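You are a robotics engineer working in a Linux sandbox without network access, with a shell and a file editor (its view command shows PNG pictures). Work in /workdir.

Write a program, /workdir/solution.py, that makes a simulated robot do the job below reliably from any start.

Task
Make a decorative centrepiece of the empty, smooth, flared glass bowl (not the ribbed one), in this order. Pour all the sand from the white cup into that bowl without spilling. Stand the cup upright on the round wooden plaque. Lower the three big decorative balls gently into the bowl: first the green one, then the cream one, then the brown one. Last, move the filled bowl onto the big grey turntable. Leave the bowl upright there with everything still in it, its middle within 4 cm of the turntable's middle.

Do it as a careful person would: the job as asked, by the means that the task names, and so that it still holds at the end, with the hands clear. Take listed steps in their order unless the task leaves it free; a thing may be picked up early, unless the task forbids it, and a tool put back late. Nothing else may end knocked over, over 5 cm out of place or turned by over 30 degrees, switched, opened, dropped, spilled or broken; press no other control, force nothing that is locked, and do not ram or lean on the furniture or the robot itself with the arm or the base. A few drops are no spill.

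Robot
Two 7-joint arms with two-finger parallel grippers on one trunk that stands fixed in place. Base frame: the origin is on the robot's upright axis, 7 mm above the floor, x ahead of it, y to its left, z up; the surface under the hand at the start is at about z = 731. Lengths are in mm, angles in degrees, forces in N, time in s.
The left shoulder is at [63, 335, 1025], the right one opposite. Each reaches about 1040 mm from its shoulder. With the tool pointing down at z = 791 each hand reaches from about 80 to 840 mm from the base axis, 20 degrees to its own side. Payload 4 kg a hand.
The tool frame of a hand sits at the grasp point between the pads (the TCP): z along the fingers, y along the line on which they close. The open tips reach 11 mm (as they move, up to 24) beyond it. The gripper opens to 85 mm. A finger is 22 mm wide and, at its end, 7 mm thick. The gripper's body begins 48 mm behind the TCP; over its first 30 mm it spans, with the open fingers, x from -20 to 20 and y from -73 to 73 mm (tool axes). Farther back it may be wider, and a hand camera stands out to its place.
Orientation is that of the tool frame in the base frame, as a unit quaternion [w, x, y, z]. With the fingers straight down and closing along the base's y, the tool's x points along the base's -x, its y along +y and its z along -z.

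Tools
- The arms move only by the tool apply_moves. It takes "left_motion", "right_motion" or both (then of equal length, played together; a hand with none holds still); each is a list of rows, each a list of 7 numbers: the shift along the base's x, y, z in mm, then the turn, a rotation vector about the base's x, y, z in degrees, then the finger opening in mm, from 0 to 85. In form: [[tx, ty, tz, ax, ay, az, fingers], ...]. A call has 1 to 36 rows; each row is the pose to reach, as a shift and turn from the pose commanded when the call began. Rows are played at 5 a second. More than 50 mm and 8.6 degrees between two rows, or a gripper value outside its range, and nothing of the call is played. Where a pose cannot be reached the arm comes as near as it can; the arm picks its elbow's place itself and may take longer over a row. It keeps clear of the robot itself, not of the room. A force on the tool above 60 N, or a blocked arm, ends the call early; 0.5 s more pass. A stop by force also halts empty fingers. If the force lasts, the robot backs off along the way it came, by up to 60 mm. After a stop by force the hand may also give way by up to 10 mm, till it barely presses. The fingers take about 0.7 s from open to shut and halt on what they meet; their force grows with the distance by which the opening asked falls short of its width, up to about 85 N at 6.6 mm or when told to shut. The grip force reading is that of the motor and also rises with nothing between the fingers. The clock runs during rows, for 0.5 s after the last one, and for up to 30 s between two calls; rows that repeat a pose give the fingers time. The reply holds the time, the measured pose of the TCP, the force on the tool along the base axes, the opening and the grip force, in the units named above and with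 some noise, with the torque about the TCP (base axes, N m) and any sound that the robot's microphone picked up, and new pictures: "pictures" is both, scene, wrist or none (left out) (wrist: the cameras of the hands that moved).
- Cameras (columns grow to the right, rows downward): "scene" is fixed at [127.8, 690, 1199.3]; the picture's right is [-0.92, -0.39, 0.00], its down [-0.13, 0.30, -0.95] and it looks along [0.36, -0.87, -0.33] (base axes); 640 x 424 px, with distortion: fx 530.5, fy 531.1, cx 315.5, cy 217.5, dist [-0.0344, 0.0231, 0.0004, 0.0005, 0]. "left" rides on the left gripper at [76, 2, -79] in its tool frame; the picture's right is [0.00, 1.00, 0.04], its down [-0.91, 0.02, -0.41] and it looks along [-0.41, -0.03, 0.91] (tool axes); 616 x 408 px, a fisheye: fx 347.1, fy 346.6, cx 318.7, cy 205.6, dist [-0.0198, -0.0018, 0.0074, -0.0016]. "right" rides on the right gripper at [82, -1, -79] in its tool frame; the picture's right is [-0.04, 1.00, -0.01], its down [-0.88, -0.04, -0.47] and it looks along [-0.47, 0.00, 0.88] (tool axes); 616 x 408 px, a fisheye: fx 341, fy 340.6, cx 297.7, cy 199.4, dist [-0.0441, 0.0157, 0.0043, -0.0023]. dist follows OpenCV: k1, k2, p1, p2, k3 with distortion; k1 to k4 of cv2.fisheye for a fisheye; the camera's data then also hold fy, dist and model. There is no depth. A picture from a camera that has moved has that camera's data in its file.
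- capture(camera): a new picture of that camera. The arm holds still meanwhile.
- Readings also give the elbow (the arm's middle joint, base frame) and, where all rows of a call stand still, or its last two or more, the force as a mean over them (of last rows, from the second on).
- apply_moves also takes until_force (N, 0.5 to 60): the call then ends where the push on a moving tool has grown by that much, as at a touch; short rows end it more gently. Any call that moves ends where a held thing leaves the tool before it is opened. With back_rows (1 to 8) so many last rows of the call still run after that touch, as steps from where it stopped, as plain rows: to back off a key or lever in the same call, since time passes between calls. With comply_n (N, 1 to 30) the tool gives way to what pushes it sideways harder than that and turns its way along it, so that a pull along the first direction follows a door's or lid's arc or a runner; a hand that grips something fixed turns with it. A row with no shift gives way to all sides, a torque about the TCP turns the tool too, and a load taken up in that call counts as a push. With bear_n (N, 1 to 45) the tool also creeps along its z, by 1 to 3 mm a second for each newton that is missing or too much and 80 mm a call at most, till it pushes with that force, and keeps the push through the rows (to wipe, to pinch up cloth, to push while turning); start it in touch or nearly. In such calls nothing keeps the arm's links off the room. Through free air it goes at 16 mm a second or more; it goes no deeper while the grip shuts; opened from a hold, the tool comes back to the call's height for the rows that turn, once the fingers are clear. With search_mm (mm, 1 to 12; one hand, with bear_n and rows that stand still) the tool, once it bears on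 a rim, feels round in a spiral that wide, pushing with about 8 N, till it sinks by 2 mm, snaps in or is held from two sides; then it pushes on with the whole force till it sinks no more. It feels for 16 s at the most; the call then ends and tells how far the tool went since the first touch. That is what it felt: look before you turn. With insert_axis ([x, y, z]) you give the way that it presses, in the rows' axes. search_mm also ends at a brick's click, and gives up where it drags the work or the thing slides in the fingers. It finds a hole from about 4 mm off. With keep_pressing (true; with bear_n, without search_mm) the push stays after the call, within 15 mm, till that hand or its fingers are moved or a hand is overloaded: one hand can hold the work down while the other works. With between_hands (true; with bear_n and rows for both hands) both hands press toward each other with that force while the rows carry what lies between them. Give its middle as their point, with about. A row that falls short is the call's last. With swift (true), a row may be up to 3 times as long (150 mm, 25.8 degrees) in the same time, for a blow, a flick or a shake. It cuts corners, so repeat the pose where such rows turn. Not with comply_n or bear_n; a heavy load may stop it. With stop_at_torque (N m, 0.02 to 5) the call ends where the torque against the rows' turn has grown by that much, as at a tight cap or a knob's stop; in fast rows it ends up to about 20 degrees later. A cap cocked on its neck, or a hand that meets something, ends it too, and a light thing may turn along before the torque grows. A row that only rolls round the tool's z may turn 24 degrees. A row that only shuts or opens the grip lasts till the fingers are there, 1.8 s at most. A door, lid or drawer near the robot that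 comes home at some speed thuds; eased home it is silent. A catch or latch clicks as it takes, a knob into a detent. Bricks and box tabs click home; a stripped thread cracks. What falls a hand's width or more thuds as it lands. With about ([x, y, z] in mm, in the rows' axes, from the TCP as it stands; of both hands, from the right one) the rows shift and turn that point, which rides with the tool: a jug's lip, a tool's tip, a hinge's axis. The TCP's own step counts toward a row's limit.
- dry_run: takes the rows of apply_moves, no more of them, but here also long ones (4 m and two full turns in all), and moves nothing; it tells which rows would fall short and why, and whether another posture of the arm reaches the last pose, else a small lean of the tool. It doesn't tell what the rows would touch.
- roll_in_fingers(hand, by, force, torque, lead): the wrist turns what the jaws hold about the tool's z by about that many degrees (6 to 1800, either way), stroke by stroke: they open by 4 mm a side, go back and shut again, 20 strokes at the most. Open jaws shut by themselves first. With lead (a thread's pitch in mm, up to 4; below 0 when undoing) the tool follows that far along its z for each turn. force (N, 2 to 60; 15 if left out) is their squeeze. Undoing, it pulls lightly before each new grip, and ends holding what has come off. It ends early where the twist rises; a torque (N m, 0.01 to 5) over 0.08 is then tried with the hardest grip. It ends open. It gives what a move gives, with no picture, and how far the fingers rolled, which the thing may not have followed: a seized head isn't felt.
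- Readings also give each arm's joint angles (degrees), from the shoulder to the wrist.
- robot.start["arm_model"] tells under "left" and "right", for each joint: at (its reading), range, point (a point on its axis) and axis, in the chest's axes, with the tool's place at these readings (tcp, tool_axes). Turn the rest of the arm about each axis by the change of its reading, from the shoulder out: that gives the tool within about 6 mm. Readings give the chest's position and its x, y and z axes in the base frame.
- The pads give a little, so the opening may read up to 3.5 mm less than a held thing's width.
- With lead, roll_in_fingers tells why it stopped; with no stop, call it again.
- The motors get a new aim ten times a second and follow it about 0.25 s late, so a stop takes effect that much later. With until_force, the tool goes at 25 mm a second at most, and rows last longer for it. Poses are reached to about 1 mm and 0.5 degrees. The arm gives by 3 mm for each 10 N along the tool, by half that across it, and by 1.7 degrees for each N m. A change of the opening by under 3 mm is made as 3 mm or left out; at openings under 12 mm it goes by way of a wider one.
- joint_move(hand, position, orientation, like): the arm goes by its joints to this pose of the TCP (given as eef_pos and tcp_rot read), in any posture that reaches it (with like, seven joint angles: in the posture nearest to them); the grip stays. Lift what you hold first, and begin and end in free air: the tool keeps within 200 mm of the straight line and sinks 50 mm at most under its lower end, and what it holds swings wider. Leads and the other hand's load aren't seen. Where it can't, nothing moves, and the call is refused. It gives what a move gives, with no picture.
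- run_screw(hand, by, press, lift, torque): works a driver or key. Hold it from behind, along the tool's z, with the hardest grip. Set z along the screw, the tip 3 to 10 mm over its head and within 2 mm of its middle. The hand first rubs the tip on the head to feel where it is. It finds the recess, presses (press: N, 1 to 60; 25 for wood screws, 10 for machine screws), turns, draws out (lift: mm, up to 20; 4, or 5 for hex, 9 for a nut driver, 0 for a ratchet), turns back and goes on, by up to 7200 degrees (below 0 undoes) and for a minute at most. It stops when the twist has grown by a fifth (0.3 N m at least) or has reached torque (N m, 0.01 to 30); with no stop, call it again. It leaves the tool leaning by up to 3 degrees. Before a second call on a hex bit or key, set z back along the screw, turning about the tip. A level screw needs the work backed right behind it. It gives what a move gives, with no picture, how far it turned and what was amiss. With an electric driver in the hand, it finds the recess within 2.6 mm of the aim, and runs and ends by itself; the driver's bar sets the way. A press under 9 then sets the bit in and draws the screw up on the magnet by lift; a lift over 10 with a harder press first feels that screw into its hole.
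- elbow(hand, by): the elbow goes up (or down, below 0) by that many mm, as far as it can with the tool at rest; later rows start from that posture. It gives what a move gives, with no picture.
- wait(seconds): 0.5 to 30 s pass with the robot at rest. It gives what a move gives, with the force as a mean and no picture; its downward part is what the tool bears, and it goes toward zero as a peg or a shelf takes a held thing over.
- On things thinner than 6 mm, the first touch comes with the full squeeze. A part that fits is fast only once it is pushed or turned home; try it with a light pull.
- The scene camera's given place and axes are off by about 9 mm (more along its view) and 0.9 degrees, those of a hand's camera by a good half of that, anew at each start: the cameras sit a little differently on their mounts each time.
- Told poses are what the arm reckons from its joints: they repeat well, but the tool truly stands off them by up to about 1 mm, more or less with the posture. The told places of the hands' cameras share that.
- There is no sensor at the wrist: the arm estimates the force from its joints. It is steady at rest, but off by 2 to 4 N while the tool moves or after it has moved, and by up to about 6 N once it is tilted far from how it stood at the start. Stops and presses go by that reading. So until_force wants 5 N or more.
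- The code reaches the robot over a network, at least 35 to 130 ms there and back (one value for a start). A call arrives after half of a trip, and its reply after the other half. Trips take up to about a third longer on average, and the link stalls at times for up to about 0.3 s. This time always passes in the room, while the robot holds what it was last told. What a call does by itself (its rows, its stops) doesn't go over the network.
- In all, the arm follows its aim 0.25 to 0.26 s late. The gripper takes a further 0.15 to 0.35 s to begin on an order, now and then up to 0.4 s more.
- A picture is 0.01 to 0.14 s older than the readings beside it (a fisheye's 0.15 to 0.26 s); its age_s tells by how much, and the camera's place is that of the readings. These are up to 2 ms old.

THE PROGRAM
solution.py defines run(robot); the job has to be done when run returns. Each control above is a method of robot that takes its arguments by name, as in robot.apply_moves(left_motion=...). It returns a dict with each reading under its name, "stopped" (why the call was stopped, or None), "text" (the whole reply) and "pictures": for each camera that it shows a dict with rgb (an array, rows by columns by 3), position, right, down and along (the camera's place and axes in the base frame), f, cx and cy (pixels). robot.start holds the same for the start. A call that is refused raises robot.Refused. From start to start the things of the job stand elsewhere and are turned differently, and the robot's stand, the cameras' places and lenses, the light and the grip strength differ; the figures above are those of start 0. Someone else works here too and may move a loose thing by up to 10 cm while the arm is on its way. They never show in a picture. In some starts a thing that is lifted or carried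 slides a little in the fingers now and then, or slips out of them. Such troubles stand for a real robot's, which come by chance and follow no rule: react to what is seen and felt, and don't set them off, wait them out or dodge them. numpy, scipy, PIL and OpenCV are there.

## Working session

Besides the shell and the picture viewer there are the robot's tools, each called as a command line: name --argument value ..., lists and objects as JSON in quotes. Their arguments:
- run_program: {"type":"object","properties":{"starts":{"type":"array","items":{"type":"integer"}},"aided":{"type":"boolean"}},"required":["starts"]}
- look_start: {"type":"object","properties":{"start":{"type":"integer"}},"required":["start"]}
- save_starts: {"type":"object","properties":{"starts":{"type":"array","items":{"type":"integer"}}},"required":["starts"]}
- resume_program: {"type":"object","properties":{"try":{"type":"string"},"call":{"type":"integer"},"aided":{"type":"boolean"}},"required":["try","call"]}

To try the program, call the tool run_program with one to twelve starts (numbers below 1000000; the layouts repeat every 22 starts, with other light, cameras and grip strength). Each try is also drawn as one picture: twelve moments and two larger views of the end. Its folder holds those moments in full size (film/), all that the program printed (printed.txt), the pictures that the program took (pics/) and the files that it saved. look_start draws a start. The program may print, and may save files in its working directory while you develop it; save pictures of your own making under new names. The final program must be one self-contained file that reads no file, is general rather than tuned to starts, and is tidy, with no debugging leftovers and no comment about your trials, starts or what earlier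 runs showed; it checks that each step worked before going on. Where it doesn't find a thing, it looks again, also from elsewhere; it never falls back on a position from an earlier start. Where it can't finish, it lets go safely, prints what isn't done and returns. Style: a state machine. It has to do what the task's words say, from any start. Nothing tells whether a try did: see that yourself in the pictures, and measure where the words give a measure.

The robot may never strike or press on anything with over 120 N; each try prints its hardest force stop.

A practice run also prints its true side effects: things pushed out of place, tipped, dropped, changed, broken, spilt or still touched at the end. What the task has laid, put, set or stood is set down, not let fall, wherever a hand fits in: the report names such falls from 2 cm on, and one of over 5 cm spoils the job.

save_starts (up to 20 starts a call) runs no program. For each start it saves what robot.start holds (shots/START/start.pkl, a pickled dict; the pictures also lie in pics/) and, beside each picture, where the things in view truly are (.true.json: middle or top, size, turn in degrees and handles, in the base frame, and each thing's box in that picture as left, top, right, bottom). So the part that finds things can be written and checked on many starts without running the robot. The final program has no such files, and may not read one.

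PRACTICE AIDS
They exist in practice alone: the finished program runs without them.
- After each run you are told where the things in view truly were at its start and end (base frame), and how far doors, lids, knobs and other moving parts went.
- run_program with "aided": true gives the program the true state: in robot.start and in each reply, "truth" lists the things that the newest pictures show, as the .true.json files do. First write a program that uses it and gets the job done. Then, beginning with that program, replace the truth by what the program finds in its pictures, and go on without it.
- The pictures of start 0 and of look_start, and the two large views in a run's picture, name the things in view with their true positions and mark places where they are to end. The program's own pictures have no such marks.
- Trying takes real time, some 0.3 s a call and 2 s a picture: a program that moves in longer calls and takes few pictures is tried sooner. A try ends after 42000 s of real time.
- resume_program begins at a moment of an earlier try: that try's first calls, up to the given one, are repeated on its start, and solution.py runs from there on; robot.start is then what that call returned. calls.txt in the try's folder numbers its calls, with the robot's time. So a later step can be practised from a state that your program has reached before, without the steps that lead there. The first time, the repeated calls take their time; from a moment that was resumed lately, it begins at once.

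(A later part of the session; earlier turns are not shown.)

```bash
cd /workdir; cat dev/m_job.py
```

```text
# ---------------------------------------------------------------- the workplace

WORK_AREA = (200, 950, -650, 700)
SURVEY = (  # hand, place of the TCP, lean, roll
    ("left", (400, 450), 25, 0), ("right", (520, -20), 30, 60), ("right", (600, -300), 30, -60),
    ("right", (430, -330), 45, 0), ("left", (600, 330), 25, -70), ("left", (660, 50), 30, 20),
    ("left", (560, -170), 35, 80), ("left", (400, -60), 30, -30), ("left", (420, 170), 40, 0))
PARK = {"left": (330, 560), "right": (280, -640)}
SEEN = 0.25  # the least score of a thing that counts as seen
SURE = 0.4  # a score that needs no second look

Rehearsal = namedtuple("Rehearsal", "postures margin clearance")
Hold = namedtuple("Hold", "thing centre axis taken_at")  # centre and axis in the tool frame


class Workplace:
    """What is known of the things on the table, and how to look at them and move among them."""

    def __init__(self, robot):
        self.link = Link(robot)
        self.arms = {hand: Arm(self.link, hand) for hand in HANDS}
        self.arm, self.helper = self.arms["left"], self.arms["right"]
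        self.mounts = {hand: np.zeros(6) for hand in HANDS}
        self.high = min(arm.pose[0][2] for arm in self.arms.values())
        self.table = None
        self.cup = Thing("white cup", 35.7, 83, sand, colour_depth=1.5)
        self.bowl = Thing("flared bowl", 86.7, 91, dark_line=True)
        self.plaque = Thing("wooden plaque", 58.3, 6.5, wood)
        self.turntable = Thing("turntable", 115.2, 23, grey)
        self.balls = [Thing(f"{colour.__name__} ball", 32.6, 33, colour, ball=True) for colour in (green, cream, brown)]
        self.clutter = []
        self.in_bowl = []
        self.hold = None

    def things(self, but=()):
        """The things that stand on the table at known places."""
        things = [self.cup, self.bowl, self.plaque, self.turntable, *self.balls, *self.clutter]
        return [t for t in things if t.centre is not None and t not in but and not (self.hold and t is self.hold.thing)]

    # ---- moving

    def other(self, arm):
        return self.helper if arm is self.arm else self.arm

    def load_spheres(self, hold):
        """A held thing as spheres in the tool frame."""
        thing, centre, axis = hold[:3]
        if thing.ball:
            return np.r_[centre, thing.radius][None]
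        foot = 0.42 if thing is self.bowl else 0.8
        rings = [circle(centre - axis * (5 + u * (thing.height - 10)), thing.radius * (1 - u + u * foot) - 4, axis, 24)
                 for u in (0, 0.5, 1)]
        return np.c_[np.vstack(rings), np.full(72, 5.0)]

    def tool_spheres(self, arm):
        spheres = hand_spheres(min(float(arm.read("opening")), OPEN))
        return np.vstack([spheres, self.load_spheres(self.hold)]) if self.hold and arm is self.arm else spheres

    def body(self, arm):
        return arm.kin.spheres(arm.joints, self.tool_spheres(arm))

    def clearance(self, spheres, but=(), body=None):
        """The least gap from spheres to the table, the things and another arm's spheres."""
        points, radii = spheres[:, :3], spheres[:, 3]
        gaps = [(t.distance(points) - radii).min() for t in self.things(but)]
        if self.table is not None:
            gaps.append((points[:, 2] - radii).min() - self.table + 10)
        if body is not None:
            gaps.append((cdist(points, body[:, :3]) - radii[:, None] - body[:, 3]).min() - 20)
        return min(gaps, default=np.inf)

    def rehearse(self, arm, q, poses, tool, but=()):
        """Follow straight lines through the poses on the arm's model; None if they are out of reach."""
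        postures = [q]
        for pose in resample([arm.kin.forward(q)[:2], *poses], 40, 9):
            q, miss = arm.kin.track(q, pose)
            if miss > 2:
                return None
            postures.append(q)
        swept = np.vstack([arm.kin.spheres(q, tool) for q in postures[1:]])
        return Rehearsal(postures, min(map(arm.kin.margin, postures)), self.clearance(swept, but))

    def travel(self, arm, pose, q=None):
        """Take an empty hand to a pose through free air, by way of high poses if need be."""
        q = arm.kin.posture(pose) if q is None else q
        if q is None:
            raise Trouble("a pose is out of reach")
        tool, body = self.tool_spheres(arm), self.body(self.other(arm))

        def gap(*postures):
            swept = [arm.kin.spheres(u, tool) for a, b in zip(postures, postures[1:]) for u in np.linspace(a, b, 25)]
            return self.clearance(np.vstack(swept), body=body)

        def raised(posture, rise):
            p, rot = arm.kin.forward(posture)[:2]
            pull = min(0.3 * rise, max(norm(p[:2] - arm.kin.shoulder[:2]) - 550, 0))
            p = at_height(p - pull * heading(arm.kin.outward(p)), max(p[2], min(p[2] + rise, self.high)))
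            return arm.kin.track(posture, (p, rot), rounds=20)[0]

        now = arm.joints
        routes = [[q]] + [[raised(now, rise), q] for rise in (80, 200)] + [[raised(q, 150), q]]
        routes += [[raised(now, rise), raised(q, rise), q] for rise in (120, 350)]
        enough = min(30.0, gap(now, now) - 3, gap(q, q) - 3)
        route = next((r for r in routes if gap(now, *r) >= enough), None) or max(routes, key=lambda r: gap(now, *r))
        if gap(now, *route) < min(8.0, enough):
            raise Trouble("there is no clear way for the arm")
        for posture in route[:-1]:
            arm.jump(arm.kin.forward(posture)[:2], posture)
        arm.jump(pose, q)

    def park(self, arm):
        pose = arm.planar([*PARK[arm.hand], self.high + 20], 5)
        if norm(arm.pose[0] - pose[0]) > 10:
            self.travel(arm, pose)

    def lower(self, pose, beyond, force=6.0, tolerance=5.0):
        """Go down slowly until the held thing touches, at most that far beyond the pose."""
        for _ in range(3):
            touched = self.arm.move(shifted(pose, up=-beyond), step=2.5, angle=1, touch=force)
            if not touched or self.arm.pose[0][2] - pose[0][2] < tolerance:
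                return
        if self.arm.pose[0][2] - pose[0][2] > tolerance + 10:
            raise Trouble("something is in the way below")

    # ---- looking

    def look(self, arm, hide_load=True):
        self.link.call("wait", seconds=0.5)
        picture = self.link.call("capture", camera=arm.hand)["pictures"][arm.hand]
        view = View(picture, arm.hand, self.mounts[arm.hand], arm.pose, np.clip(arm.read("opening"), 0, OPEN))
        for *centre, radius in self.body(self.other(arm)):
            view.hide(sphere_outline(np.array(centre), radius, view.eye, 12), border=1)
        if hide_load:
            self.hide_load(view)
        return view

    def hide_load(self, view):
        if self.hold and self.hold.thing is not self.bowl:
            load = carried(self.load_spheres(self.hold), self.arm.pose)
            view.hide(sphere_outline(load[:, :3], load[0, 3], view.eye, 24).reshape(-1, 3))

    def look_from(self, arm, target, options, keep_off=None):
        """Look at a target from the first option (azimuth, distance, rise) that is clear and in reach."""
        body = self.body(self.other(arm))
        body = body if keep_off is None else np.vstack([body, keep_off])
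        for (az, distance, rise), roll in itertools.product(options, (0, 70, -70)):
            pose = arm.aimed(target + distance * heading(az) + rise * UP, target, roll)
            q = arm.kin.posture(pose)
            if q is not None and arm.kin.margin(q) > 8:
                if self.clearance(arm.kin.spheres(q, self.tool_spheres(arm)), body=body) > 30:
                    self.travel(arm, pose, q)
                    return self.look(arm)
        raise Trouble("there is no place to look from")

    def close_looks(self, target, sides=(-40, 40), rise=270):
        """Views of a spot from the working hand, from its near side."""
        back = self.arm.kin.outward(target) + 180
        return [self.look_from(self.arm, target, [(back + side * k, distance, rise + more) for more in (0, 60, 130)
                                                  for k in (1, 0.4) for distance in (90, 150, 30, 220)])
                for side in sides]

    def watch(self, thing, postures):
        """Post the helper's camera where it sees a thing and is out of the working arm's way."""
        tool = self.tool_spheres(self.arm)
        swept = np.vstack([self.arm.kin.spheres(q, tool) for q in postures[::2]])
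        options = [(az, distance, rise) for distance, rise in ((230, 290), (300, 330), (380, 380), (460, 430))
                   for az in (-110, -95, -130, -80)]
        return self.look_from(self.helper, thing.centre, options, swept)

    def survey_views(self):
        views = []
        for hand, place, lean, roll in SURVEY:
            arm = self.arms[hand]
            if arm is self.arm and views:
                self.park(self.helper)
            self.travel(arm, arm.planar([*place, self.high], lean, roll))
            views.append(self.look(arm))
        return views

    def neighbours(self, thing):
        """The things whose places this one cannot share."""
        groups = (self.cup, self.plaque), (self.bowl, self.turntable, *self.in_bowl)
        return self.things(but=next((g for g in groups if thing in g), (thing,)))

    def shift(self, thing, centre):
        """Note a thing's new place, and return by how far it has moved."""
        step = centre - thing.centre
        for moved in [thing] + (self.in_bowl if thing is self.bowl else []):
            moved.centre = moved.centre + step
        return norm(step)

    def sight(self, thing, views, reach=130, free=0.05):
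        """The thing in these views, near where it was last seen, or None."""
        finds = thing.find(views, around(thing.centre, reach), [thing.centre[2]], (free, 0.05), self.neighbours(thing))
        centre, radius = thing.fit(views, thing.centre, thing.radius, (free, 0.05), reaches=(4, 2.5, 2))
        stay = Find(thing.evidence(views, centre[None], radius, 0.8)[0], centre, radius)
        if stay.score >= max(0.6 * SEEN, (0.95 if norm(finds[0].centre - centre) < 25 else 0.7) * finds[0].score):
            return stay
        return finds[0] if finds[0].score >= SEEN else None

    def follow(self, thing, *views, free=0.05):
        """Find a thing again in these views, and return by how far it has moved."""
        found = self.sight(thing, views, free=free)
        if found is None:
            raise Trouble(f"the {thing.name} is not to be seen where it was")
        return self.shift(thing, found.centre)

    def notice(self, views, but=()):
        """Follow other loose things that are in plain view; True if one of them has been moved."""
        moved = False
        for thing in self.things([*but, *self.clutter, *self.in_bowl]):
            plain = [v for v in views if norm(v.eye - thing.centre) < 480
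                     and sample(v.clear, thing.outline(v, thing.centre, thing.radius, 24)).mean() > 0.8]
            found = self.sight(thing, plain) if plain else None
            if found and found.score > SURE and norm(found.centre - thing.centre) > 15:
                moved = self.shift(thing, found.centre) > 0
        return moved

    def search(self, thing, views, heights, free):
        """Find a thing anywhere on the table; doubtful places get a closer look."""
        finds = thing.find(views, WORK_AREA, heights, free, self.neighbours(thing))
        rival = max((f.score for f in finds if norm(f.centre - finds[0].centre) > 30), default=0)
        if finds[0].score > max(SURE, 1.4 * rival):
            return finds[0]
        spots = [f.centre for f in finds] + [np.array([x, y, np.mean(heights)]) for x in (430, 650) for y in (0, 300, -300)]
        tried = []
        for spot in spots:
            if any(norm(spot - t) < 100 for t in tried) or norm(spot[:2] - self.arm.kin.shoulder[:2]) > 980:
                continue
            tried.append(spot)
            near = self.close_looks(spot)
            best = thing.find(near, around(spot, 180), heights, (1, 0.3), self.neighbours(thing))[0]
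            if best.score > SEEN:
                same = norm(best.centre - spot) < 8
                return Find(best.score, *thing.fit(near + same * views, best.centre, best.radius, free))
        raise Trouble(f"the {thing.name} is nowhere to be seen")

    def measure(self):
        """Calibrate the cameras, and find the table and all things with their sizes."""
        views = self.survey_views()
        depths = calibrate(views, self.mounts)[:, 2]
        levels = np.arange(self.high - 600, self.high - 200)
        rough = levels[np.exp(-((depths[:, None] - levels) / 8) ** 2).sum(0).argmax()]
        gauges = self.balls[0], self.balls[2]
        for ball in gauges:
            ball.centre, ball.radius = self.search(ball, views, rough + np.arange(-10, 51, 12), (30, 5))[1:]
        scale = np.mean([ball.scale for ball in gauges])
        self.table = np.mean([ball.centre[2] - ball.scale * ball.nominal_height for ball in gauges])
        self.clutter = find_cans(views, (300, 1050, -500, 650), self.table, scale)
        ribbed = Thing("ribbed bowl", 104.5, 85, dark_line=True)
        ribbed.rescale(scale)
        score, ribbed.centre, ribbed.radius = ribbed.find(views, WORK_AREA, [self.table + ribbed.height], (5, 3))[0]
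        self.clutter += [ribbed] * bool(score > SURE)
        for thing in (self.bowl, self.turntable, self.plaque, self.cup, self.balls[1]):
            thing.rescale(scale)
            free = (3, 3) if thing is self.bowl else (0.3, 0.3) if thing.ball else (0.4, 1.5)
            thing.centre, thing.radius = self.search(thing, views, [self.table + thing.height], free)[1:]
        for thing in self.things(self.clutter):
            thing.height = thing.centre[2] - self.table

    def find_again(self, thing, heights):
        """Look for a lost thing: first around its last place, then all over the table."""
        views = self.close_looks(at_height(thing.centre, heights[0]), rise=300)
        best = thing.find(views, around(thing.centre, 220), heights, (1, 0.05), self.neighbours(thing))[0]
        if best.score < (SEEN + SURE) / 2:
            best = self.search(thing, self.survey_views(), heights, (1, 0.05))
        self.shift(thing, best.centre)
        return views

    def sight_in_bowl(self, ball, views):
        """Whether the ball is seen in the bowl; if so, its place is noted."""
        heights = self.bowl.centre[2] + np.arange(-52, 30, 5) * self.bowl.scale
        best = ball.find(views, around(self.bowl.centre, 0.65 * self.bowl.radius), heights, (10, 0.05))[0]
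        if best.score < 0.7 * SEEN or norm(best.centre[:2] - self.bowl.centre[:2]) > 0.75 * self.bowl.radius:
            return False
        ball.centre = best.centre
        return True

    def check_hold(self):
        """See that the thing is still in the hand, and how it sits there. Returns the view past it."""
        thing = self.hold.thing
        view = self.look(self.arm, hide_load=False)
< truncated lines 285-564 >
...elf.tool_spheres(self.arm), [self.plaque])

        options = [(-0.15 * abs(offset), outward + offset) for offset in range(-45, 46, 15)]
        az, trial = best_plan(options, rehearse, "stand the cup on the plaque")
        return az, self.cup_route(self.arm.pose, shifted(self.upright_pose(self.hold, centre, az), up=95)), trial

    def stand_cup(self):
        for _ in range(ROUNDS):
            az, route, trial = self.plan_cup_stand()
            if self.follow(self.plaque, self.watch(self.plaque, trial.postures)) > 15:
                continue
            self.arm.move(*route, step=32, angle=5)
            view = self.look(self.helper)
            if self.follow(self.plaque, view) > 15 or self.notice([view], [self.plaque]):
                continue
            self.check_hold()
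            if self.set_down(self.plaque, 12 * self.plaque.scale, az, self.helper):
                self.let_go(OPEN, back=70, up=80)
                self.check_cup([self.look(self.arm), self.look(self.helper)])
                self.park(self.helper)
                return self.next_step()
        raise Trouble("the plaque does not stay in its place")

    def check_cup(self, views):
        self.cup_stands = False
        self.follow(self.plaque, *views)
        self.follow(self.cup, *views, free=3)
        rise = self.cup.centre[2] - self.table - self.cup.height - 12 * self.plaque.scale
        if norm(self.cup.centre[:2] - self.plaque.centre[:2]) > 0.4 * self.plaque.radius or abs(rise) > 7:
            raise Trouble("the cup does not stand on the plaque")
        self.cup_stands = True

    # ---- the balls

    def plan_ball_grip(self):
        ball, options = self.next_ball, []
        for lean, roll in itertools.product((0, 15, 30, 45), range(-90, 91, 15)):
            grip = shifted(self.arm.planar(ball.centre, lean, roll), back=2)
            room = self.clearance(carried(hand_spheres(OPEN), grip), [ball])
            stages = [shifted(grip, back=140), shifted(grip, back=60), grip]
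            options.append((min(room, 20) - 0.04 * abs(roll) - 0.12 * lean, stages))

        def rehearse(stages):
            q = self.arm.kin.posture(stages[0])
            way = stages[1:] + [shifted(stages[-1], up=140)]
            return None if q is None else self.rehearse(self.arm, q, way, hand_spheres(OPEN), [ball])

        stages, trial = best_plan(options, rehearse, f"grip the {ball.name}", tries=30)
        return stages, trial.postures[0]

    def grip_ball(self):
        ball = self.next_ball
        self.arm.set_fingers(OPEN)
        self.approach(ball, self.plan_ball_grip)
        self.close_on(ball, 2 * ball.radius + 0.5, 5.0)
        self.arm.move(shifted(self.arm.pose, up=25), step=8)
        self.check_hold()
        return State.LOWER_BALL

    def ball_places(self):
        """(merit, place) for the held ball: low in the bowl, and leaving the near rim free for the fingers."""
        bowl = self.bowl
        near = self.arm.kin.outward(bowl.centre) + 180
        if not self.in_bowl:
            return [(0.0, bowl.centre + 5 * heading(near) - 42 * bowl.scale * UP)]
        sides = np.arange(0, 360, 15)
        places = [resting_place(bowl, self.hold.thing.radius + 0.5, self.in_bowl, near + side) for side in sides]
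        lowest = min(place[2] for place in places)
        merits = [lowest - place[2] - 14 * ramp(abs(wrap(side)), 120, 40) for side, place in zip(sides, places)]
        return sorted(zip(merits, places), key=lambda option: -option[0])[:8]

    def plan_ball_release(self):
        """The way over the bowl, and the pose at which the fingers open."""
        ball, bowl, options = self.hold.thing, self.bowl, []
        hand = hand_spheres(2 * ball.radius + 8)
        top = max([bowl.centre[2]] + [b.centre[2] + b.radius for b in self.in_bowl]) + ball.radius + 25
        for (merit, place), lean, roll in itertools.product(self.ball_places(), (10, 20, 30, 40), range(-90, 91, 15)):
            rot = self.arm.planar(place, lean, roll)[1]
            for rise in range(1, 15, 2):
                pose = place + rise * UP - rot @ self.hold.centre, rot
                spheres = carried(hand, pose)
                gaps = [wall_distance(bowl, spheres[:, :3])] + [b.distance(spheres[:, :3]) for b in self.in_bowl]
                gap = (np.min(gaps, axis=0) - spheres[:, 3]).min()
                if gap > 0.5:
                    over = shifted(pose, up=top - place[2])
                    room = min(self.clearance(carried(hand, p), [bowl, *self.in_bowl]) for p in (pose, over))
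                    value = merit - rise + 0.5 * min(gap, 8) + 0.5 * min(room, 25) - 0.02 * abs(roll) - 0.08 * lean
                    options.append((value, (over, pose)))
                    break

        def route(over):
            p, rot = self.arm.pose
            return [(at_height(p, max(p[2], over[0][2])), rot), over]

        def rehearse(plan):
            if not self.arm.kin.spans(plan[0]):
                return None
            way = route(plan[0]) + [plan[1], shifted(plan[1], back=60)]
            return self.rehearse(self.arm, self.arm.joints, way, hand, [bowl, *self.in_bowl])

        (over, pose), _ = best_plan(options, rehearse, f"lower the {ball.name} into the bowl", tries=40)
        return route(over), pose

    def lower_ball(self):
        ball = self.hold.thing
        for _ in range(ROUNDS):
            route, pose = self.plan_ball_release()
            planned_for, held_at = self.bowl.centre.copy(), self.hold.centre

            def correction():
                self.follow(self.bowl, self.check_hold())
                return self.bowl.centre - planned_for - pose[1] @ (self.hold.centre - held_at)

            self.arm.move(*route, step=32, angle=6)
            change = correction()
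            if norm(change) > 6:
                continue
            self.arm.move((at_height(pose[0] + change, max(pose[0][2] + 24, self.bowl.centre[2])), pose[1]), step=15)
            change = correction()
            if norm(change) > 8:
                continue
            self.lower((pose[0] + change, pose[1]), beyond=0, tolerance=6 if self.in_bowl else 12)
            self.let_go(2 * ball.radius + 8, back=60, up=70)
            self.check_bowl([self.look(self.arm)] + self.close_looks(self.bowl.centre, sides=(60,), rise=230), ball)
            return self.next_step()
        raise Trouble("the bowl does not stay in its place")

    def check_bowl(self, views, *new):
        """See where the bowl stands and that its balls, and any new one, lie in it."""
        self.follow(self.bowl, *views, free=0.3)
        expected = [*self.in_bowl, *new]
        self.in_bowl = [ball for ball in expected if self.sight_in_bowl(ball, views)]
        for ball in expected:
            if ball not in self.in_bowl:
                raise Trouble(f"the {ball.name} is not to be seen in the bowl")

    # ---- the bowl

    def rim_pose(self, centre, az, roll):
        """The pose that has the near wall of a bowl with that centre between the pads."""
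        return shifted((centre - self.bowl.radius * heading(az), tool_axes(az, RIM_LEAN, roll)), back=-RIM_GRIP_DEPTH)

    def bowl_routes(self, hold, start):
        """(merit, (azimuth at the end, way)) for carrying the bowl low and level to over the turntable."""
        first = start[0] + start[1] @ hold.centre
        z = self.table + 26 * self.turntable.scale + self.bowl.height + 14
        first, last = at_height(first, z), at_height(self.turntable.centre, z)
        az, load, options = azimuth(start[1][:, 2]), self.load_spheres(hold), []
        for offset, swerve in itertools.product((0, -20, 20, -40, 40), (0, 40, 80, 120, 160)):
            end = az + wrap(self.arm.kin.outward(last) + offset - az)
            way = [self.upright_pose(hold, first + u * (last - first) - [swerve * k, 0, 0], az + u * (end - az))
                   for u, k in ((0, 0), (0.05, 0.6), (0.25, 1), (0.5, 1), (0.75, 1), (0.95, 0.6), (1, 0))]
            room = self.clearance(np.vstack([carried(load, p) for p in way[1:-1]]), [self.bowl, self.turntable, *self.balls])
            options.append((min(room, 35) - 0.1 * abs(offset) - 0.04 * swerve, (end, way)))
        return options

    def rehearse_carry(self, hold, q, way):
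        tool = np.vstack([hand_spheres(RIM_OPENING), self.load_spheres(hold)])
        return self.rehearse(self.arm, q, way, tool, [self.bowl, self.turntable, *self.balls])

    def plan_bowl_grip(self):
        bowl, hand, options = self.bowl, hand_spheres(RIM_OPENING), []
        for offset, roll in itertools.product(range(-80, 81, 10), (90, -90)):
            grip = self.rim_pose(bowl.centre, self.arm.kin.outward(bowl.centre) + offset, roll)
            stages = [shifted(grip, back=90, up=30), shifted(grip, back=50), grip]
            spheres = np.vstack([carried(hand, shifted(grip, back=back)) for back in (0, 15, 30, 50)])
            gap = min((ball.distance(spheres[:, :3]) - spheres[:, 3]).min() for ball in self.in_bowl)
            room = self.clearance(spheres, [bowl, *self.balls])
            if gap > -4:
                options.append((1.5 * min(gap, 10) + 0.5 * min(room, 25) - 0.1 * abs(offset) + roll / 90, stages))

        def rehearse(stages):
            q, (p, rot) = self.arm.kin.posture(stages[0]), stages[-1]
            reach = None if q is None else self.rehearse(self.arm, q, stages[1:], hand, [bowl, *self.balls])
            if reach is None:
                return None
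            hold = Hold(bowl, rot.T @ (bowl.centre - p), rot.T @ UP, (p, rot))
            for _, (_, way) in sorted(self.bowl_routes(hold, (p, rot)), key=lambda o: -o[0])[:4]:
                carry = self.rehearse_carry(hold, reach.postures[-1], way)
                if carry is not None and carry.margin > 2:
                    return reach._replace(margin=min(reach.margin, carry.margin))
            return None

        stages, trial = best_plan(options, rehearse, "grip the bowl")
        return stages, trial.postures[0]

    def grip_bowl(self):
        views = self.close_looks(self.turntable.centre, sides=(0,), rise=320)
        self.follow(self.turntable, *views)
        self.notice(views, [self.turntable])
        self.arm.set_fingers(RIM_OPENING)
        self.approach(self.bowl, self.plan_bowl_grip)
        self.close_on(self.bowl, 6.5, 6.5)
        self.arm.move(shifted(self.arm.pose, up=15), step=4)
        self.check_hold()
        return State.SET_BOWL

    def set_bowl(self):
        for _ in range(ROUNDS):
            (az, way), _ = best_plan(self.bowl_routes(self.hold, self.arm.pose),
                                     lambda plan: self.rehearse_carry(self.hold, self.arm.joints, plan[1]),
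                                     "carry the bowl to the turntable")
            self.arm.move(way[0], step=8, angle=2)
            self.arm.move(*way[1:], step=16, angle=3)
            if self.set_down(self.turntable, 26 * self.turntable.scale, az, self.arm):
                self.let_go(RIM_OPENING, back=55, up=70)
                self.bowl_stands = True
                return State.INSPECT
        raise Trouble("the turntable does not stay in its place")

    # ---- checking and putting right

    def inspect(self):
        """Look at the whole result once more."""
        self.bowl_stands = False
        self.arm.set_fingers(OPEN)
        views = self.close_looks(self.bowl.centre, rise=240)
        self.follow(self.turntable, *views)
        self.check_bowl(views)
        off = norm(self.bowl.centre[:2] - self.turntable.centre[:2])
        if off > 25:
            raise Trouble(f"the bowl stands {off:.0f} mm off the turntable's middle")
        self.bowl_stands = True
        self.check_cup(self.close_looks(self.cup.centre, rise=230))
        self.park(self.arm)
        print(f"The centrepiece is done; the bowl stands {off:.0f} mm from the turntable's middle.")
        return State.DONE

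    def free_hand(self):
        """Put back what is still held, open the fingers and draw the hand clear."""
        arm, hold = self.arm, self.hold
        self.link.call("wait", seconds=1.5)
        if hold and arm.squeezes():
            p, rot = arm.pose
            level = self.upright_pose(hold, p, azimuth(rot[:, 2]))[1] if hold.thing is self.cup else rot
            z = max(p[2], hold.taken_at[0][2] + (40 if hold.thing is self.bowl else 130))
            arm.move((at_height(p, z), level), (at_height(hold.taken_at[0], z), hold.taken_at[1]), step=20, angle=4)
            arm.move(shifted(hold.taken_at, up=25), step=15)
            self.lower(hold.taken_at, beyond=3, tolerance=20)
            self.let_go(min(arm.read("opening") + 25, OPEN), back=60, up=70)
            return
        if hold:
            p, rot = arm.pose
            self.shift(hold.thing, at_height(p + rot @ hold.centre, hold.thing.centre[2]))
            self.hold = None
        if self.table is not None and arm.pose[0][2] < self.table + 170:
            arm.set_fingers(max(arm.read("opening") + 12, RIM_OPENING))
            arm.move(shifted(arm.pose, back=60), shifted(arm.pose, back=80, up=60), step=15)

    def recover(self):
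        """Free the hand and find the things of the next step again."""
        self.free_hand()
        self.arm.set_fingers(OPEN)
        self.park(self.helper)
        step = self.next_step()
        if step is State.SURVEY:
            return step
        if step is State.GRIP_CUP:
            level = self.table + self.cup.height
            self.find_again(self.cup, [level, level + 12 * self.plaque.scale])
            target = self.plaque if self.poured else self.bowl
            self.find_again(target, [target.centre[2]])
            return step
        level = self.table + self.bowl.height
        self.find_again(self.bowl, [level, level + 26 * self.turntable.scale])
        views = self.close_looks(self.bowl.centre, rise=230)
        handled = self.balls[:len(self.in_bowl) + 1] if self.balls[-1] not in self.in_bowl else self.balls
        self.in_bowl = [ball for ball in handled if self.sight_in_bowl(ball, views)]
        target = self.next_ball if self.next_step() is State.GRIP_BALL else self.turntable
        self.find_again(target, [self.table + target.height])
        return self.next_step()

    def give_up(self):
        for action in (self.free_hand, lambda: self.park(self.helper), lambda: self.park(self.arm)):
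            try:
                action()
            except Trouble as trouble:
                print(f"While letting go: {trouble}")
        steps = [("pour the sand into the bowl", self.poured), ("stand the cup on the plaque", self.cup_stands),
                 *((f"lower the {ball.name} into the bowl", ball in self.in_bowl) for ball in self.balls),
                 ("move the bowl onto the turntable", self.bowl_stands)]
        print("Not done:", "; ".join(name for name, done in steps if not done) or "the last check")
        return State.DONE


def run(robot):
    Job(robot).run()
```

```bash
cd /workdir; cat dev/dbg.py dev/off.py dev/truth.py dev/mont.py; ls runs/008_start0 runs/008_start0/pics | head -60; cat runs/008_start0/calls.txt | head -40
```

```text
# ======== DEV ONLY
import pickle as _pk, traceback as _tb, time as _time
np.set_printoptions(precision=1,suppress=True,linewidth=200)
_LOG=[]; _J=[]; _VIEWS=[]; _N=[0]; _TR={}
def _log(*a): _LOG.append(f"[{_N[0]} {_J[0].link.readings['clock']:.0f}s] "+' '.join(str(x) for x in a))
_print=print
def print(*a): _log('PRINT',*a); _print(*a)
def _truth(th):
    T=_J[0].link.readings.get('truth') or []
    n={'white cup':'sand cup','flared bowl':'flared bowl','wooden plaque':'round wooden plaque','turntable':'turntable','spray can':'black spray paint can','ribbed bowl':'ribbed bowl'}.get(th.name,'decorative ball')
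    out=[]
    for t in T:
        if t['name']==n:
            c=np.array(t.get('centre',t.get('top')),float)
            if not th.ball and 'foot_top_z' in t and 'plaque' not in n: c[2]=t['foot_top_z'][1]
            out.append((c,t.get('tilt')))
    return out
def _err(th,c):
    o=_truth(th)
    if not o: return ''
    t,tilt=min(o,key=lambda t:norm(t[0]-c)); return f'err {c-t}'+('' if th.ball or not tilt else f' truetilt {tilt}')
def _wrap(cls,name,after):
    f=getattr(cls,name)
    def g(self,*a,**k):
        r=f(self,*a,**k); after(self,r,*a,**k); return r
    setattr(cls,name,g)
def _call(self,r,name,**k):
    _N[0]+=1
    extra=[l for l in r['text'].split('\n') if not l.startswith(('left','right','chest','clock','taken','stops so far'))]
    if extra: _log('  !',name,[e[:230] for e in extra],self.readings['left_eef_pos'],self.readings['left_ft_force'],self.readings['left_opening'])
_wrap(Link,'call',_call)
_vi=View.__init__
def _vinit(self,picture,hand,mount,pose,opening):
    _vi(self,picture,hand,mount,pose,opening); self.id=len(_VIEWS); _VIEWS.append((self,{k:v for k,v in picture.items() if k!='rgb'},hand,pose,float(opening),_N[0]))
    if len(_VIEWS)>14:
        v=_VIEWS[-15]; _VIEWS[-15]=(np.packbits(v[0].clear>0),)+v[1:]
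View.__init__=_vinit
_wrap(Thing,'find',lambda s,r,views,*a,**k:_log('   find',s.name,'v',[v.id for v in views],' '.join(f'{f.score:.2f}@{norm(f.centre-r[0].centre):.0f}' for f in r),r[0].centre,f'r {r[0].radius:.1f}',_err(s,r[0].centre)))
_wrap(Workplace,'sight',lambda s,r,th,views,**k:_log('  sight',th.name,'NONE' if r is None else f'{r.score:.2f} moved {norm(r.centre-th.centre):.1f} {_err(th,r.centre)}'))
_wrap(Thing,'fit_held',lambda s,r,v,c,ax:_log('  held',s.name,'v',v.id,f'{r[0]:.2f} d',r[1]-c,f'tilt {np.degrees(np.arccos(min(r[2][2],1))):.1f}',_err(s,r[1]),'op',_J[0].arm.read('opening'),_J[0].arm.read('gripper_force')))
_wrap(Job,'sand_share',lambda s,r,v,*a:_log('  sand v',v.id,f'{r:.3f}'))
_wrap(Job,'close_on',lambda s,r,th,w,sq:_log('  closed',th.name,f'{w:.1f}',s.arm.fingers,s.arm.read('opening'),s.arm.read('gripper_force'),'q',s.arm.joints))
_wrap(Workplace,'lower',lambda s,r,pose,**k:_log('  lowered',s.arm.pose[0]-pose[0],'F',s.arm.read('ft_force'),'q',s.arm.joints,'rel bowl',s.arm.pose[0]+s.arm.pose[1]@s.hold.centre-at_height(s.bowl.centre,s.table)))
_wrap(Workplace,'sight_in_bowl',lambda s,r,b,v:_log('  inbowl',b.name,r,b.centre-s.bowl.centre+s.bowl.height*UP))
_wrap(Workplace,'measure',lambda s,r:_log('  table',f'{s.table:.1f}',s.mounts,[(t.name,t.centre,_err(t,t.centre)) for t in s.clutter]))
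_bp=best_plan
def best_plan(o,r,what,**k):
    t=_time.time(); p,tr=_bp(o,r,what,**k); _log('  plan',what,f'margin {tr.margin:.0f} clear {tr.clearance:.0f} qend',tr.postures[-1].round(),f'{_time.time()-t:.1f}s'); return p,tr
def _state(n):
    f=getattr(Job,n)
    def g(self): _log('STATE',n); return f(self)
    setattr(Job,n,g)
for _s in State:
    if _s is not State.DONE: _state(_s.name.lower())
def run(robot):
    j=Job(robot); _J.append(j); t=_time.time()
    try: j.run()
    except Exception: _log(_tb.format_exc()); _print(_tb.format_exc()[-600:])
    _log('real',round(_time.time()-t),'cpu',round(_time.process_time()))
    open('log.txt','w').write('\n'.join(_LOG)+'\n')
    _pk.dump(dict(mounts=j.mounts,views=[((np.packbits(v[0].clear>0) if isinstance(v[0],View) else v[0]),)+v[1:] for v in _VIEWS]),open('views.pkl','wb'))
import sys,glob,json,time,os
sys.path.insert(0,'/workdir/dev')
from truth import truth,start
from mont import mont
for m in ('m_motion','m_view','m_things'):
    f=f'/workdir/dev/{m}.py'
    if os.path.exists(f): exec(compile(open(f).read(),f,'exec'))
np.set_printoptions(precision=1,suppress=True,linewidth=200)
def loadpic(p):
    d=json.load(open(p[:-4]+'.json')); d['rgb']=cv2.imread(p)[:,:,::-1].copy(); return d
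def camR(p): return np.array([p[k] for k in ('right','down','along')]).T
def survey_views(s,run='007'):
    st=start(s); mounts={h:np.zeros(6) for h in HANDS}; V=[]
    for f in sorted(glob.glob(f'/workdir/runs/{run}_start{s}/pics/*.png')):
        h=f[:-4].split('_')[-1]
        if h=='scene': continue
        p0=st['pictures'][h]; p=p0 if '/000_' in f else loadpic(f)
        M=camR(p)@camR(p0).T; R0=Rotation.from_quat(np.roll(st[h+'_tcp_rot'],-1)).as_matrix()
        V.append(View(p,h,mounts[h],(np.array(p['position'])+M@(np.array(st[h+'_eef_pos'])-p0['position']),M@R0),85))
    return V,mounts
def tr(s):
    T=truth(s%22); g=lambda n:[t for t in T if t['name']==n]
    o={}
    for k,n in (('cup','sand cup'),('bowl','flared bowl'),('plaque','round wooden plaque')):
        t=g(n)[0]; o[k]=np.array([*t['centre'][:2],t['foot_top_z'][1],np.mean(t['size'][:2])/2])
    for k,t in zip(('green ball','cream ball','brown ball'),g('decorative ball')): o[k]=np.array([*t['centre'],t['size'][0]/2])
    t=g('turntable')[0]; o['turntable']=np.array([*t['top'],t['size'][0]/2]); o['z0']=g('sand cup')[0]['foot_top_z'][0]
    return o
SS=[0,1,2,3,4,8,9,13,15,17,20,21]
import json,pickle,glob,os
def truth(s):
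    out=[]
    for c in ('left','right','scene'):
        p=f'/workdir/shots/{s}/pics/000_{c}.true.json'
        if not os.path.exists(p): continue
        for t in json.load(open(p))['things']:
            k=(t['name'],tuple(t.get('centre',t.get('top'))))
            if k not in [ (u['name'],tuple(u.get('centre',u.get('top')))) for u in out]: out.append(t)
    return out
def start(s): return pickle.load(open(f'/workdir/shots/{s}/start.pkl','rb'))
if __name__=='__main__':
    for s in range(24):
        d=start(s)
        print(s,'L',d['left_eef_pos'],'R',d['right_eef_pos'],'cam',d['pictures']['scene']['position'])
        print('    ',' | '.join(f"{t['name'].split()[-1]} {[int(v) for v in t.get('centre',t.get('top'))]} {[int(v) for v in t.get('size',[0,0,0])][(0 if 'ball' not in t['name'] else 2):]}" for t in truth(s)).replace(', ',','))
import sys,cv2,numpy as np
def mont(ims,cols,out,labels=None,scale=1):
    h=max(i.shape[0] for i in ims);w=max(i.shape[1] for i in ims)
    rows=(len(ims)+cols-1)//cols
    M=np.zeros((rows*h,cols*w,3),np.uint8)
    for k,i in enumerate(ims):
        if i.ndim==2: i=np.dstack([i]*3)
        y,x=(k//cols)*h,(k%cols)*w
        M[y:y+i.shape[0],x:x+i.shape[1]]=i
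        if labels: cv2.putText(M,str(labels[k]),(x+4,y+16),0,0.55,(0,0,255),2)
    if scale!=1: M=cv2.resize(M,None,fx=scale,fy=scale,interpolation=cv2.INTER_AREA if scale<1 else cv2.INTER_CUBIC)
    cv2.imwrite(out,M)
if __name__=='__main__':
    out,cols,scale=sys.argv[1],int(sys.argv[2]),float(sys.argv[3])
    fs=sys.argv[4:]
    mont([cv2.imread(f) for f in fs],cols,out,['/'.join(f.split('/')[-3::2]) for f in fs],scale)
runs/008_start0:
calls.txt
film
film.png
log.txt
pics
printed.txt
solution.py
views.pkl

runs/008_start0/pics:
000_left.json
000_left.png
000_right.json
000_right.png
000_scene.json
000_scene.png
004_left.json
004_left.png
008_right.json
008_right.png
012_right.json
012_right.png
016_right.json
016_right.png
021_left.json
021_left.png
025_left.json
025_left.png
029_left.json
029_left.png
033_left.json
033_left.png
036_left.json
036_left.png
044_left.json
044_left.png
047_left.json
047_left.png
051_left.json
051_left.png
054_left.json
054_left.png
062_left.json
062_left.png
065_left.json
065_left.png
069_left.json
069_left.png
072_left.json
072_left.png
080_left.json
080_left.png
083_left.json
083_left.png
087_left.json
087_left.png
090_left.json
090_left.png
098_left.json
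1 8.2 s joint_move
2 9.3 s wait
3 9.4 s capture
4 20.6 s joint_move
5 21.7 s wait
6 21.8 s capture
7 28.7 s joint_move
8 29.8 s wait
9 29.9 s capture
10 33.7 s joint_move
11 34.8 s wait
12 34.8 s capture
13 38.5 s joint_move
14 42.8 s joint_move
15 43.9 s wait
16 43.9 s capture
17 49.3 s joint_move
18 50.4 s wait
19 50.5 s capture
20 54.4 s joint_move
21 55.4 s wait
22 55.5 s capture
23 61.9 s joint_move
24 63.0 s wait
25 63.0 s capture
26 65.5 s joint_move
27 66.5 s wait
28 66.6 s capture
29 85.2 s apply_moves
30 87.6 s wait
31 89.0 s apply_moves
32 96.2 s joint_move
33 97.3 s wait
34 97.4 s capture
35 99.9 s joint_move
36 101.0 s wait
37 101.1 s capture
38 106.5 s joint_move
39 107.6 s wait
40 107.7 s capture
```

```bash
cd /workdir; sed -n 280,570p dev/m_job.py
```

```text
    def check_hold(self):
        """See that the thing is still in the hand, and how it sits there. Returns the view past it."""
        thing = self.hold.thing
        view = self.look(self.arm, hide_load=False)
        if not self.arm.squeezes():
            raise Trouble(f"the {thing.name} is not in the fingers")
        p, rot = self.arm.pose
        score, centre, axis = thing.fit_held(view, p + rot @ self.hold.centre, rot @ self.hold.axis)
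        if score > SEEN:
            self.hold = self.hold._replace(centre=rot.T @ (centre - p), axis=rot.T @ axis)
        self.hide_load(view)
        return view


# ---------------------------------------------------------------- the job

CUP_LEAN = 60.0  # of the fingers from straight down, round the cup
CUP_GRIP_DEPTH = 25.0  # of the pads under the cup's rim
RIM_LEAN = 43.5  # of the bowl's wall at its rim
RIM_GRIP_DEPTH = 11.0  # of the TCP down the bowl's wall
RIM_OPENING = 30.0
POUR_ROLLS = np.arange(0, 151, 15)
ROUNDS = 5  # of looking and correcting within one step
ATTEMPTS = 4  # at one step


class State(Enum):
    SURVEY = auto()
    GRIP_CUP = auto()
    POUR = auto()
    STAND_CUP = auto()
    GRIP_BALL = auto()
    LOWER_BALL = auto()
    GRIP_BOWL = auto()
    SET_BOWL = auto()
    INSPECT = auto()
    RECOVER = auto()
    GIVE_UP = auto()
    DONE = auto()


def best_plan(options, rehearse, what, tries=12):
    """The best of (merit, plan) options, once the rehearsal's room is added to the merit."""
    best = None
    for merit, plan in sorted(options, key=lambda o: -o[0]):
        if best is not None and (merit <= best[0] or tries <= 0):
            break
        trial = rehearse(plan)
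        tries -= 1
        if trial is not None and trial.clearance > 1 and trial.margin > 2:
            value = merit + min(trial.clearance - 20, 0) + min(trial.margin - 12, 0)
            if best is None or value > best[0]:
                best = value, plan, trial
    if best is None:
        raise Trouble(f"there is no clear way to {what}")
    return best[1:]


class Job(Workplace):
    """The state machine: each state is a method that does one step, checks it and names the next."""

    def __init__(self, robot):
        super().__init__(robot)
        self.surveyed = self.poured = self.cup_stands = self.bowl_stands = False
        self.failures = Counter()

    def run(self):
        state = State.SURVEY
        while state is not State.DONE:
            try:
                state = getattr(self, state.name.lower())()
            except Trouble as trouble:
                print(f"{state.name}: {trouble}")
                step = self.next_step(), len(self.in_bowl)
                self.failures[step] += 1
                state = State.RECOVER if self.failures[step] <= ATTEMPTS else State.GIVE_UP

    def next_step(self):
        if not self.surveyed:
            return State.SURVEY
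        if not (self.poured and self.cup_stands):
            return State.GRIP_CUP
        if len(self.in_bowl) < len(self.balls):
            return State.GRIP_BALL
        return State.INSPECT if self.bowl_stands else State.GRIP_BOWL

    @property
    def next_ball(self):
        return next(ball for ball in self.balls if ball not in self.in_bowl)

    # ---- shared moves

    def approach(self, thing, plan):
        """Bring the open fingers round a thing, looking at every stage and following if it has been moved.

        plan() gives the stages, the last being the grip, and the posture at the first one.
        """
        for _ in range(ROUNDS):
            stages, q = plan()
            planned_for = thing.centre.copy()
            self.travel(self.arm, stages[0], q)
            for i in range(len(stages)):
                view = self.look(self.arm)
                moved = self.follow(thing, view, free=0.3)
                drift = thing.centre - planned_for
                if norm(drift) > 12 or (i == len(stages) - 1 and moved > 7) or (i == 0 and self.notice([view], [thing])):
                    if i:
                        self.arm.move(*stages[i - 1::-1], step=25)
                    break
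                p, rot = stages[min(i + 1, len(stages) - 1)]
                if i < len(stages) - 2:
                    self.arm.move((p + drift, rot), step=30)
                elif norm(p + drift - self.arm.pose[0]) > 1.5 and self.arm.move((p + drift, rot), step=5, touch=10):
                    raise Trouble(f"the fingers met something on their way to the {thing.name}")
            else:
                return
        raise Trouble(f"the {thing.name} does not stay in its place")

    def close_on(self, thing, width, squeeze):
        """Shut the fingers on a thing of about that width, asking that much less than it has."""
        self.arm.set_fingers(width + 6)
        self.arm.set_fingers(width - squeeze)
        for _ in range(2):
            if self.arm.fingers > 0 and self.arm.read("opening") - self.arm.fingers < squeeze - 1.5:
                self.arm.set_fingers(self.arm.fingers - 3)
        if not self.arm.squeezes() or abs(self.arm.read("opening") - width) > 6:
            raise Trouble(f"the fingers did not close on the {thing.name}")
        p, rot = self.arm.pose
        self.hold = Hold(thing, rot.T @ (thing.centre - p), rot.T @ UP, (p, rot))

    def upright_pose(self, hold, centre, az):
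        """The pose that has a held thing upright with its centre there, the fingers pointing along az."""
        rot = Rotation.align_vectors([UP, heading(az)], [hold.axis, UP], weights=[np.inf, 1])[0].as_matrix()
        return centre - rot @ hold.centre, rot

    def let_go(self, opening, back, up):
        """Open the fingers and draw them off the thing."""
        p, rot = self.arm.pose
        self.shift(self.hold.thing, p + rot @ self.hold.centre)
        self.arm.set_fingers(min(opening, self.arm.read("opening") + 9))
        self.hold = None
        if opening > self.arm.fingers:
            self.arm.set_fingers(opening)
        self.arm.move(shifted((p, rot), back=back), step=12)
        self.arm.move(shifted((p, rot), back=back + 0.3 * up, up=0.7 * up))

    def set_down(self, support, top, az, watcher):
        """Stand the held thing on the middle of a support that rises that far over the table."""

        def target():
            centre = at_height(support.centre, self.table + top + self.hold.thing.height)
            return self.upright_pose(self.hold, centre, az)

        for _ in range(ROUNDS):
            self.arm.move(shifted(target(), up=14), step=18, angle=3)
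            before = target()[0]
            view = self.check_hold()
            moved = self.follow(support, view if watcher is self.arm else self.look(watcher))
            if moved > 20:
                return False
            if norm(target()[0] - before) < 6:
                break
        self.arm.move(shifted(target(), up=9), step=5, angle=1.5)
        self.lower(target(), beyond=5)
        return True

    # ---- survey

    def survey(self):
        self.measure()
        self.surveyed = True
        return self.next_step()

    # ---- the cup

    def pour_poses(self, hold, side):
        """Poses that roll the cup over to that side while its lip comes over the middle of the bowl."""
        rim, poses = self.bowl.centre, []
        az = self.arm.kin.outward(rim)
        level = self.upright_pose(hold, rim, az)[1]
        lean = np.degrees(np.arccos(-level[2, 2]))
        for roll in POUR_ROLLS:
            rot = turn(heading(az - 90), (min(145 - lean, 92) - lean) * min(roll / 120, 1)) @ level @ turn(UP, side * roll)
            axis = rot @ hold.axis
            lip = rot @ hold.centre + self.cup.radius * unit(axis * axis[2] - UP)
            poses.append((at_height(rim - min(roll / 100, 1) * lip, rim[2] + np.interp(roll, [105, 150], [92, 108])), rot))
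        return poses

    def cup_route(self, start, end):
        """From one upright pose of the cup to another, swinging round the shoulder above the other things."""
        z = max(start[0][2], end[0][2])
        shoulder = self.arm.kin.shoulder
        reach = min(norm(start[0][:2] - shoulder[:2]), norm(end[0][:2] - shoulder[:2]))
        middle = (start[0] + end[0]) / 2
        middle = at_height(shoulder, z) + heading(self.arm.kin.outward(middle)) * np.clip(reach - 90, 540, 680)
        rot = turn(rotvec(end[1] @ start[1].T), 0.6) @ start[1]
        way = [(middle, rot)] if norm(end[0][:2] - start[0][:2]) > 150 else []
        return [(at_height(start[0], z), start[1]), *way, (at_height(end[0], z), end[1])]

    def plan_cup_grip(self):
        cup, kin, options = self.cup, self.arm.kin, []
        for offset in range(-130, 131, 10):
            rot = tool_axes(kin.outward(cup.centre) + offset, CUP_LEAN)
            grip = shifted((cup.centre - CUP_GRIP_DEPTH * UP, rot), back=5 + 0.9 * (cup.radius - cup.nominal_radius))
            stages = [shifted(grip, back=90, up=70), shifted(grip, back=72), grip]
            room = self.clearance(np.vstack([carried(hand_spheres(OPEN), s) for s in stages]), [cup])
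            options.append((min(room, 35) * 0.3 - 0.06 * abs(offset + 15), stages))

        def rehearse(stages):
            q, grip = kin.posture(stages[0], bends=(-60,)), stages[-1]
            if q is None or q[5] > 5:
                return None
            hold = Hold(cup, grip[1].T @ (cup.centre - grip[0]), grip[1].T @ UP, grip)
            way = stages[1:] + self.cup_route(grip, self.pour_poses(hold, 1)[0])
            return self.rehearse(self.arm, q, way, hand_spheres(OPEN), [cup])

        stages, trial = best_plan(options, rehearse, "grip the cup", tries=30)
        return stages, trial.postures[0]

    def grip_cup(self):
        self.arm.set_fingers(OPEN)
        self.approach(self.cup, self.plan_cup_grip)
        self.close_on(self.cup, 1.92 * self.cup.radius, 4.5)
        self.arm.move(shifted(self.arm.pose, up=25), step=8)
        self.check_hold()
        return State.STAND_CUP if self.poured else State.POUR

    def plan_pour(self):
        def rehearse(poses):
            way = self.cup_route(self.arm.pose, poses[0]) + poses
            return self.rehearse(self.arm, self.arm.joints, way, self.tool_spheres(self.arm))

        return best_plan([(-4 * side, self.pour_poses(self.hold, side)) for side in (-1, 1)], rehearse, "pour")

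    def sand_share(self, view, centre, radius, axis=UP):
        """How much of a disc looks like sand: its colour, and grainy."""
        uv = np.vstack([view.project(circle(centre, radius * np.sqrt(u), axis, 24)) for u in np.linspace(0.02, 1, 10)])
        level = view.soft.mean(2) + 0.03
        grainy = ramp(blur(np.abs(level / blur(level, 4) - 1), 3), 0.025, 0.05)
        return float(np.mean(sand(view.tone(uv), None) * sample(grainy, uv)))

    def sand_in_cup(self):
        view = self.check_hold()
        p, rot = self.arm.pose
        axis = rot @ self.hold.axis
        return self.sand_share(view, p + rot @ self.hold.centre - 0.9 * self.cup.height * axis, 0.65 * self.cup.radius, axis)

    def sand_in_bowl(self):
        return self.sand_share(self.look(self.helper), self.bowl.centre - 0.8 * self.bowl.height * UP, 0.3 * self.bowl.radius)

    def pour(self):
        self.follow(self.bowl, self.watch(self.bowl, self.plan_pour()[1].postures))
        for _ in range(ROUNDS):
            poses = self.plan_pour()[0]
            self.arm.move(*self.cup_route(self.arm.pose, poses[0]), poses[0], step=28, angle=5)
            before = self.hold.centre
            self.check_hold()
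            if self.follow(self.bowl, self.look(self.helper)) > 8 or norm(self.hold.centre - before) > 5:
                continue
            self.arm.move(*poses[1:5], step=15, angle=5)
            if self.follow(self.bowl, self.look(self.helper)) > 10:
                self.arm.move(*poses[3::-1], step=15, angle=5)
                continue
            self.arm.move(*poses[5:9], step=10, angle=2.2)
            self.link.call("wait", seconds=1.5)
            self.arm.move(*poses[9:], step=10, angle=2)
            self.link.call("wait", seconds=2.5)
            self.arm.move(*poses[-2::-1], step=20, angle=6)
            if self.sand_in_cup() < 0.03:
                if self.sand_in_bowl() < 0.1:
                    print("The cup is empty, but little sand is to be seen in the bowl.")
                self.poured = True
                self.cup.colour, self.cup.colour_depth = grey, 0.0
                return State.STAND_CUP
        raise Trouble("the sand is not all in the bowl")

    def plan_cup_stand(self):
        centre = at_height(self.plaque.centre, self.table + 12 * self.plaque.scale + self.cup.height)
        outward = self.arm.kin.outward(centre)

        def rehearse(az):
            end = self.upright_pose(self.hold, centre, az)
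            way = self.cup_route(self.arm.pose, shifted(end, up=95)) + [shifted(end, up=5)]
            return self.rehearse(self.arm, self.arm.joints, way, self.tool_spheres(self.arm), [self.plaque])

        options = [(-0.15 * abs(offset), outward + offset) for offset in range(-45, 46, 15)]
        az, trial = best_plan(options, rehearse, "stand the cup on the plaque")
        return az, self.cup_route(self.arm.pose, shifted(self.upright_pose(self.hold, centre, az), up=95)), trial

    def stand_cup(self):
```

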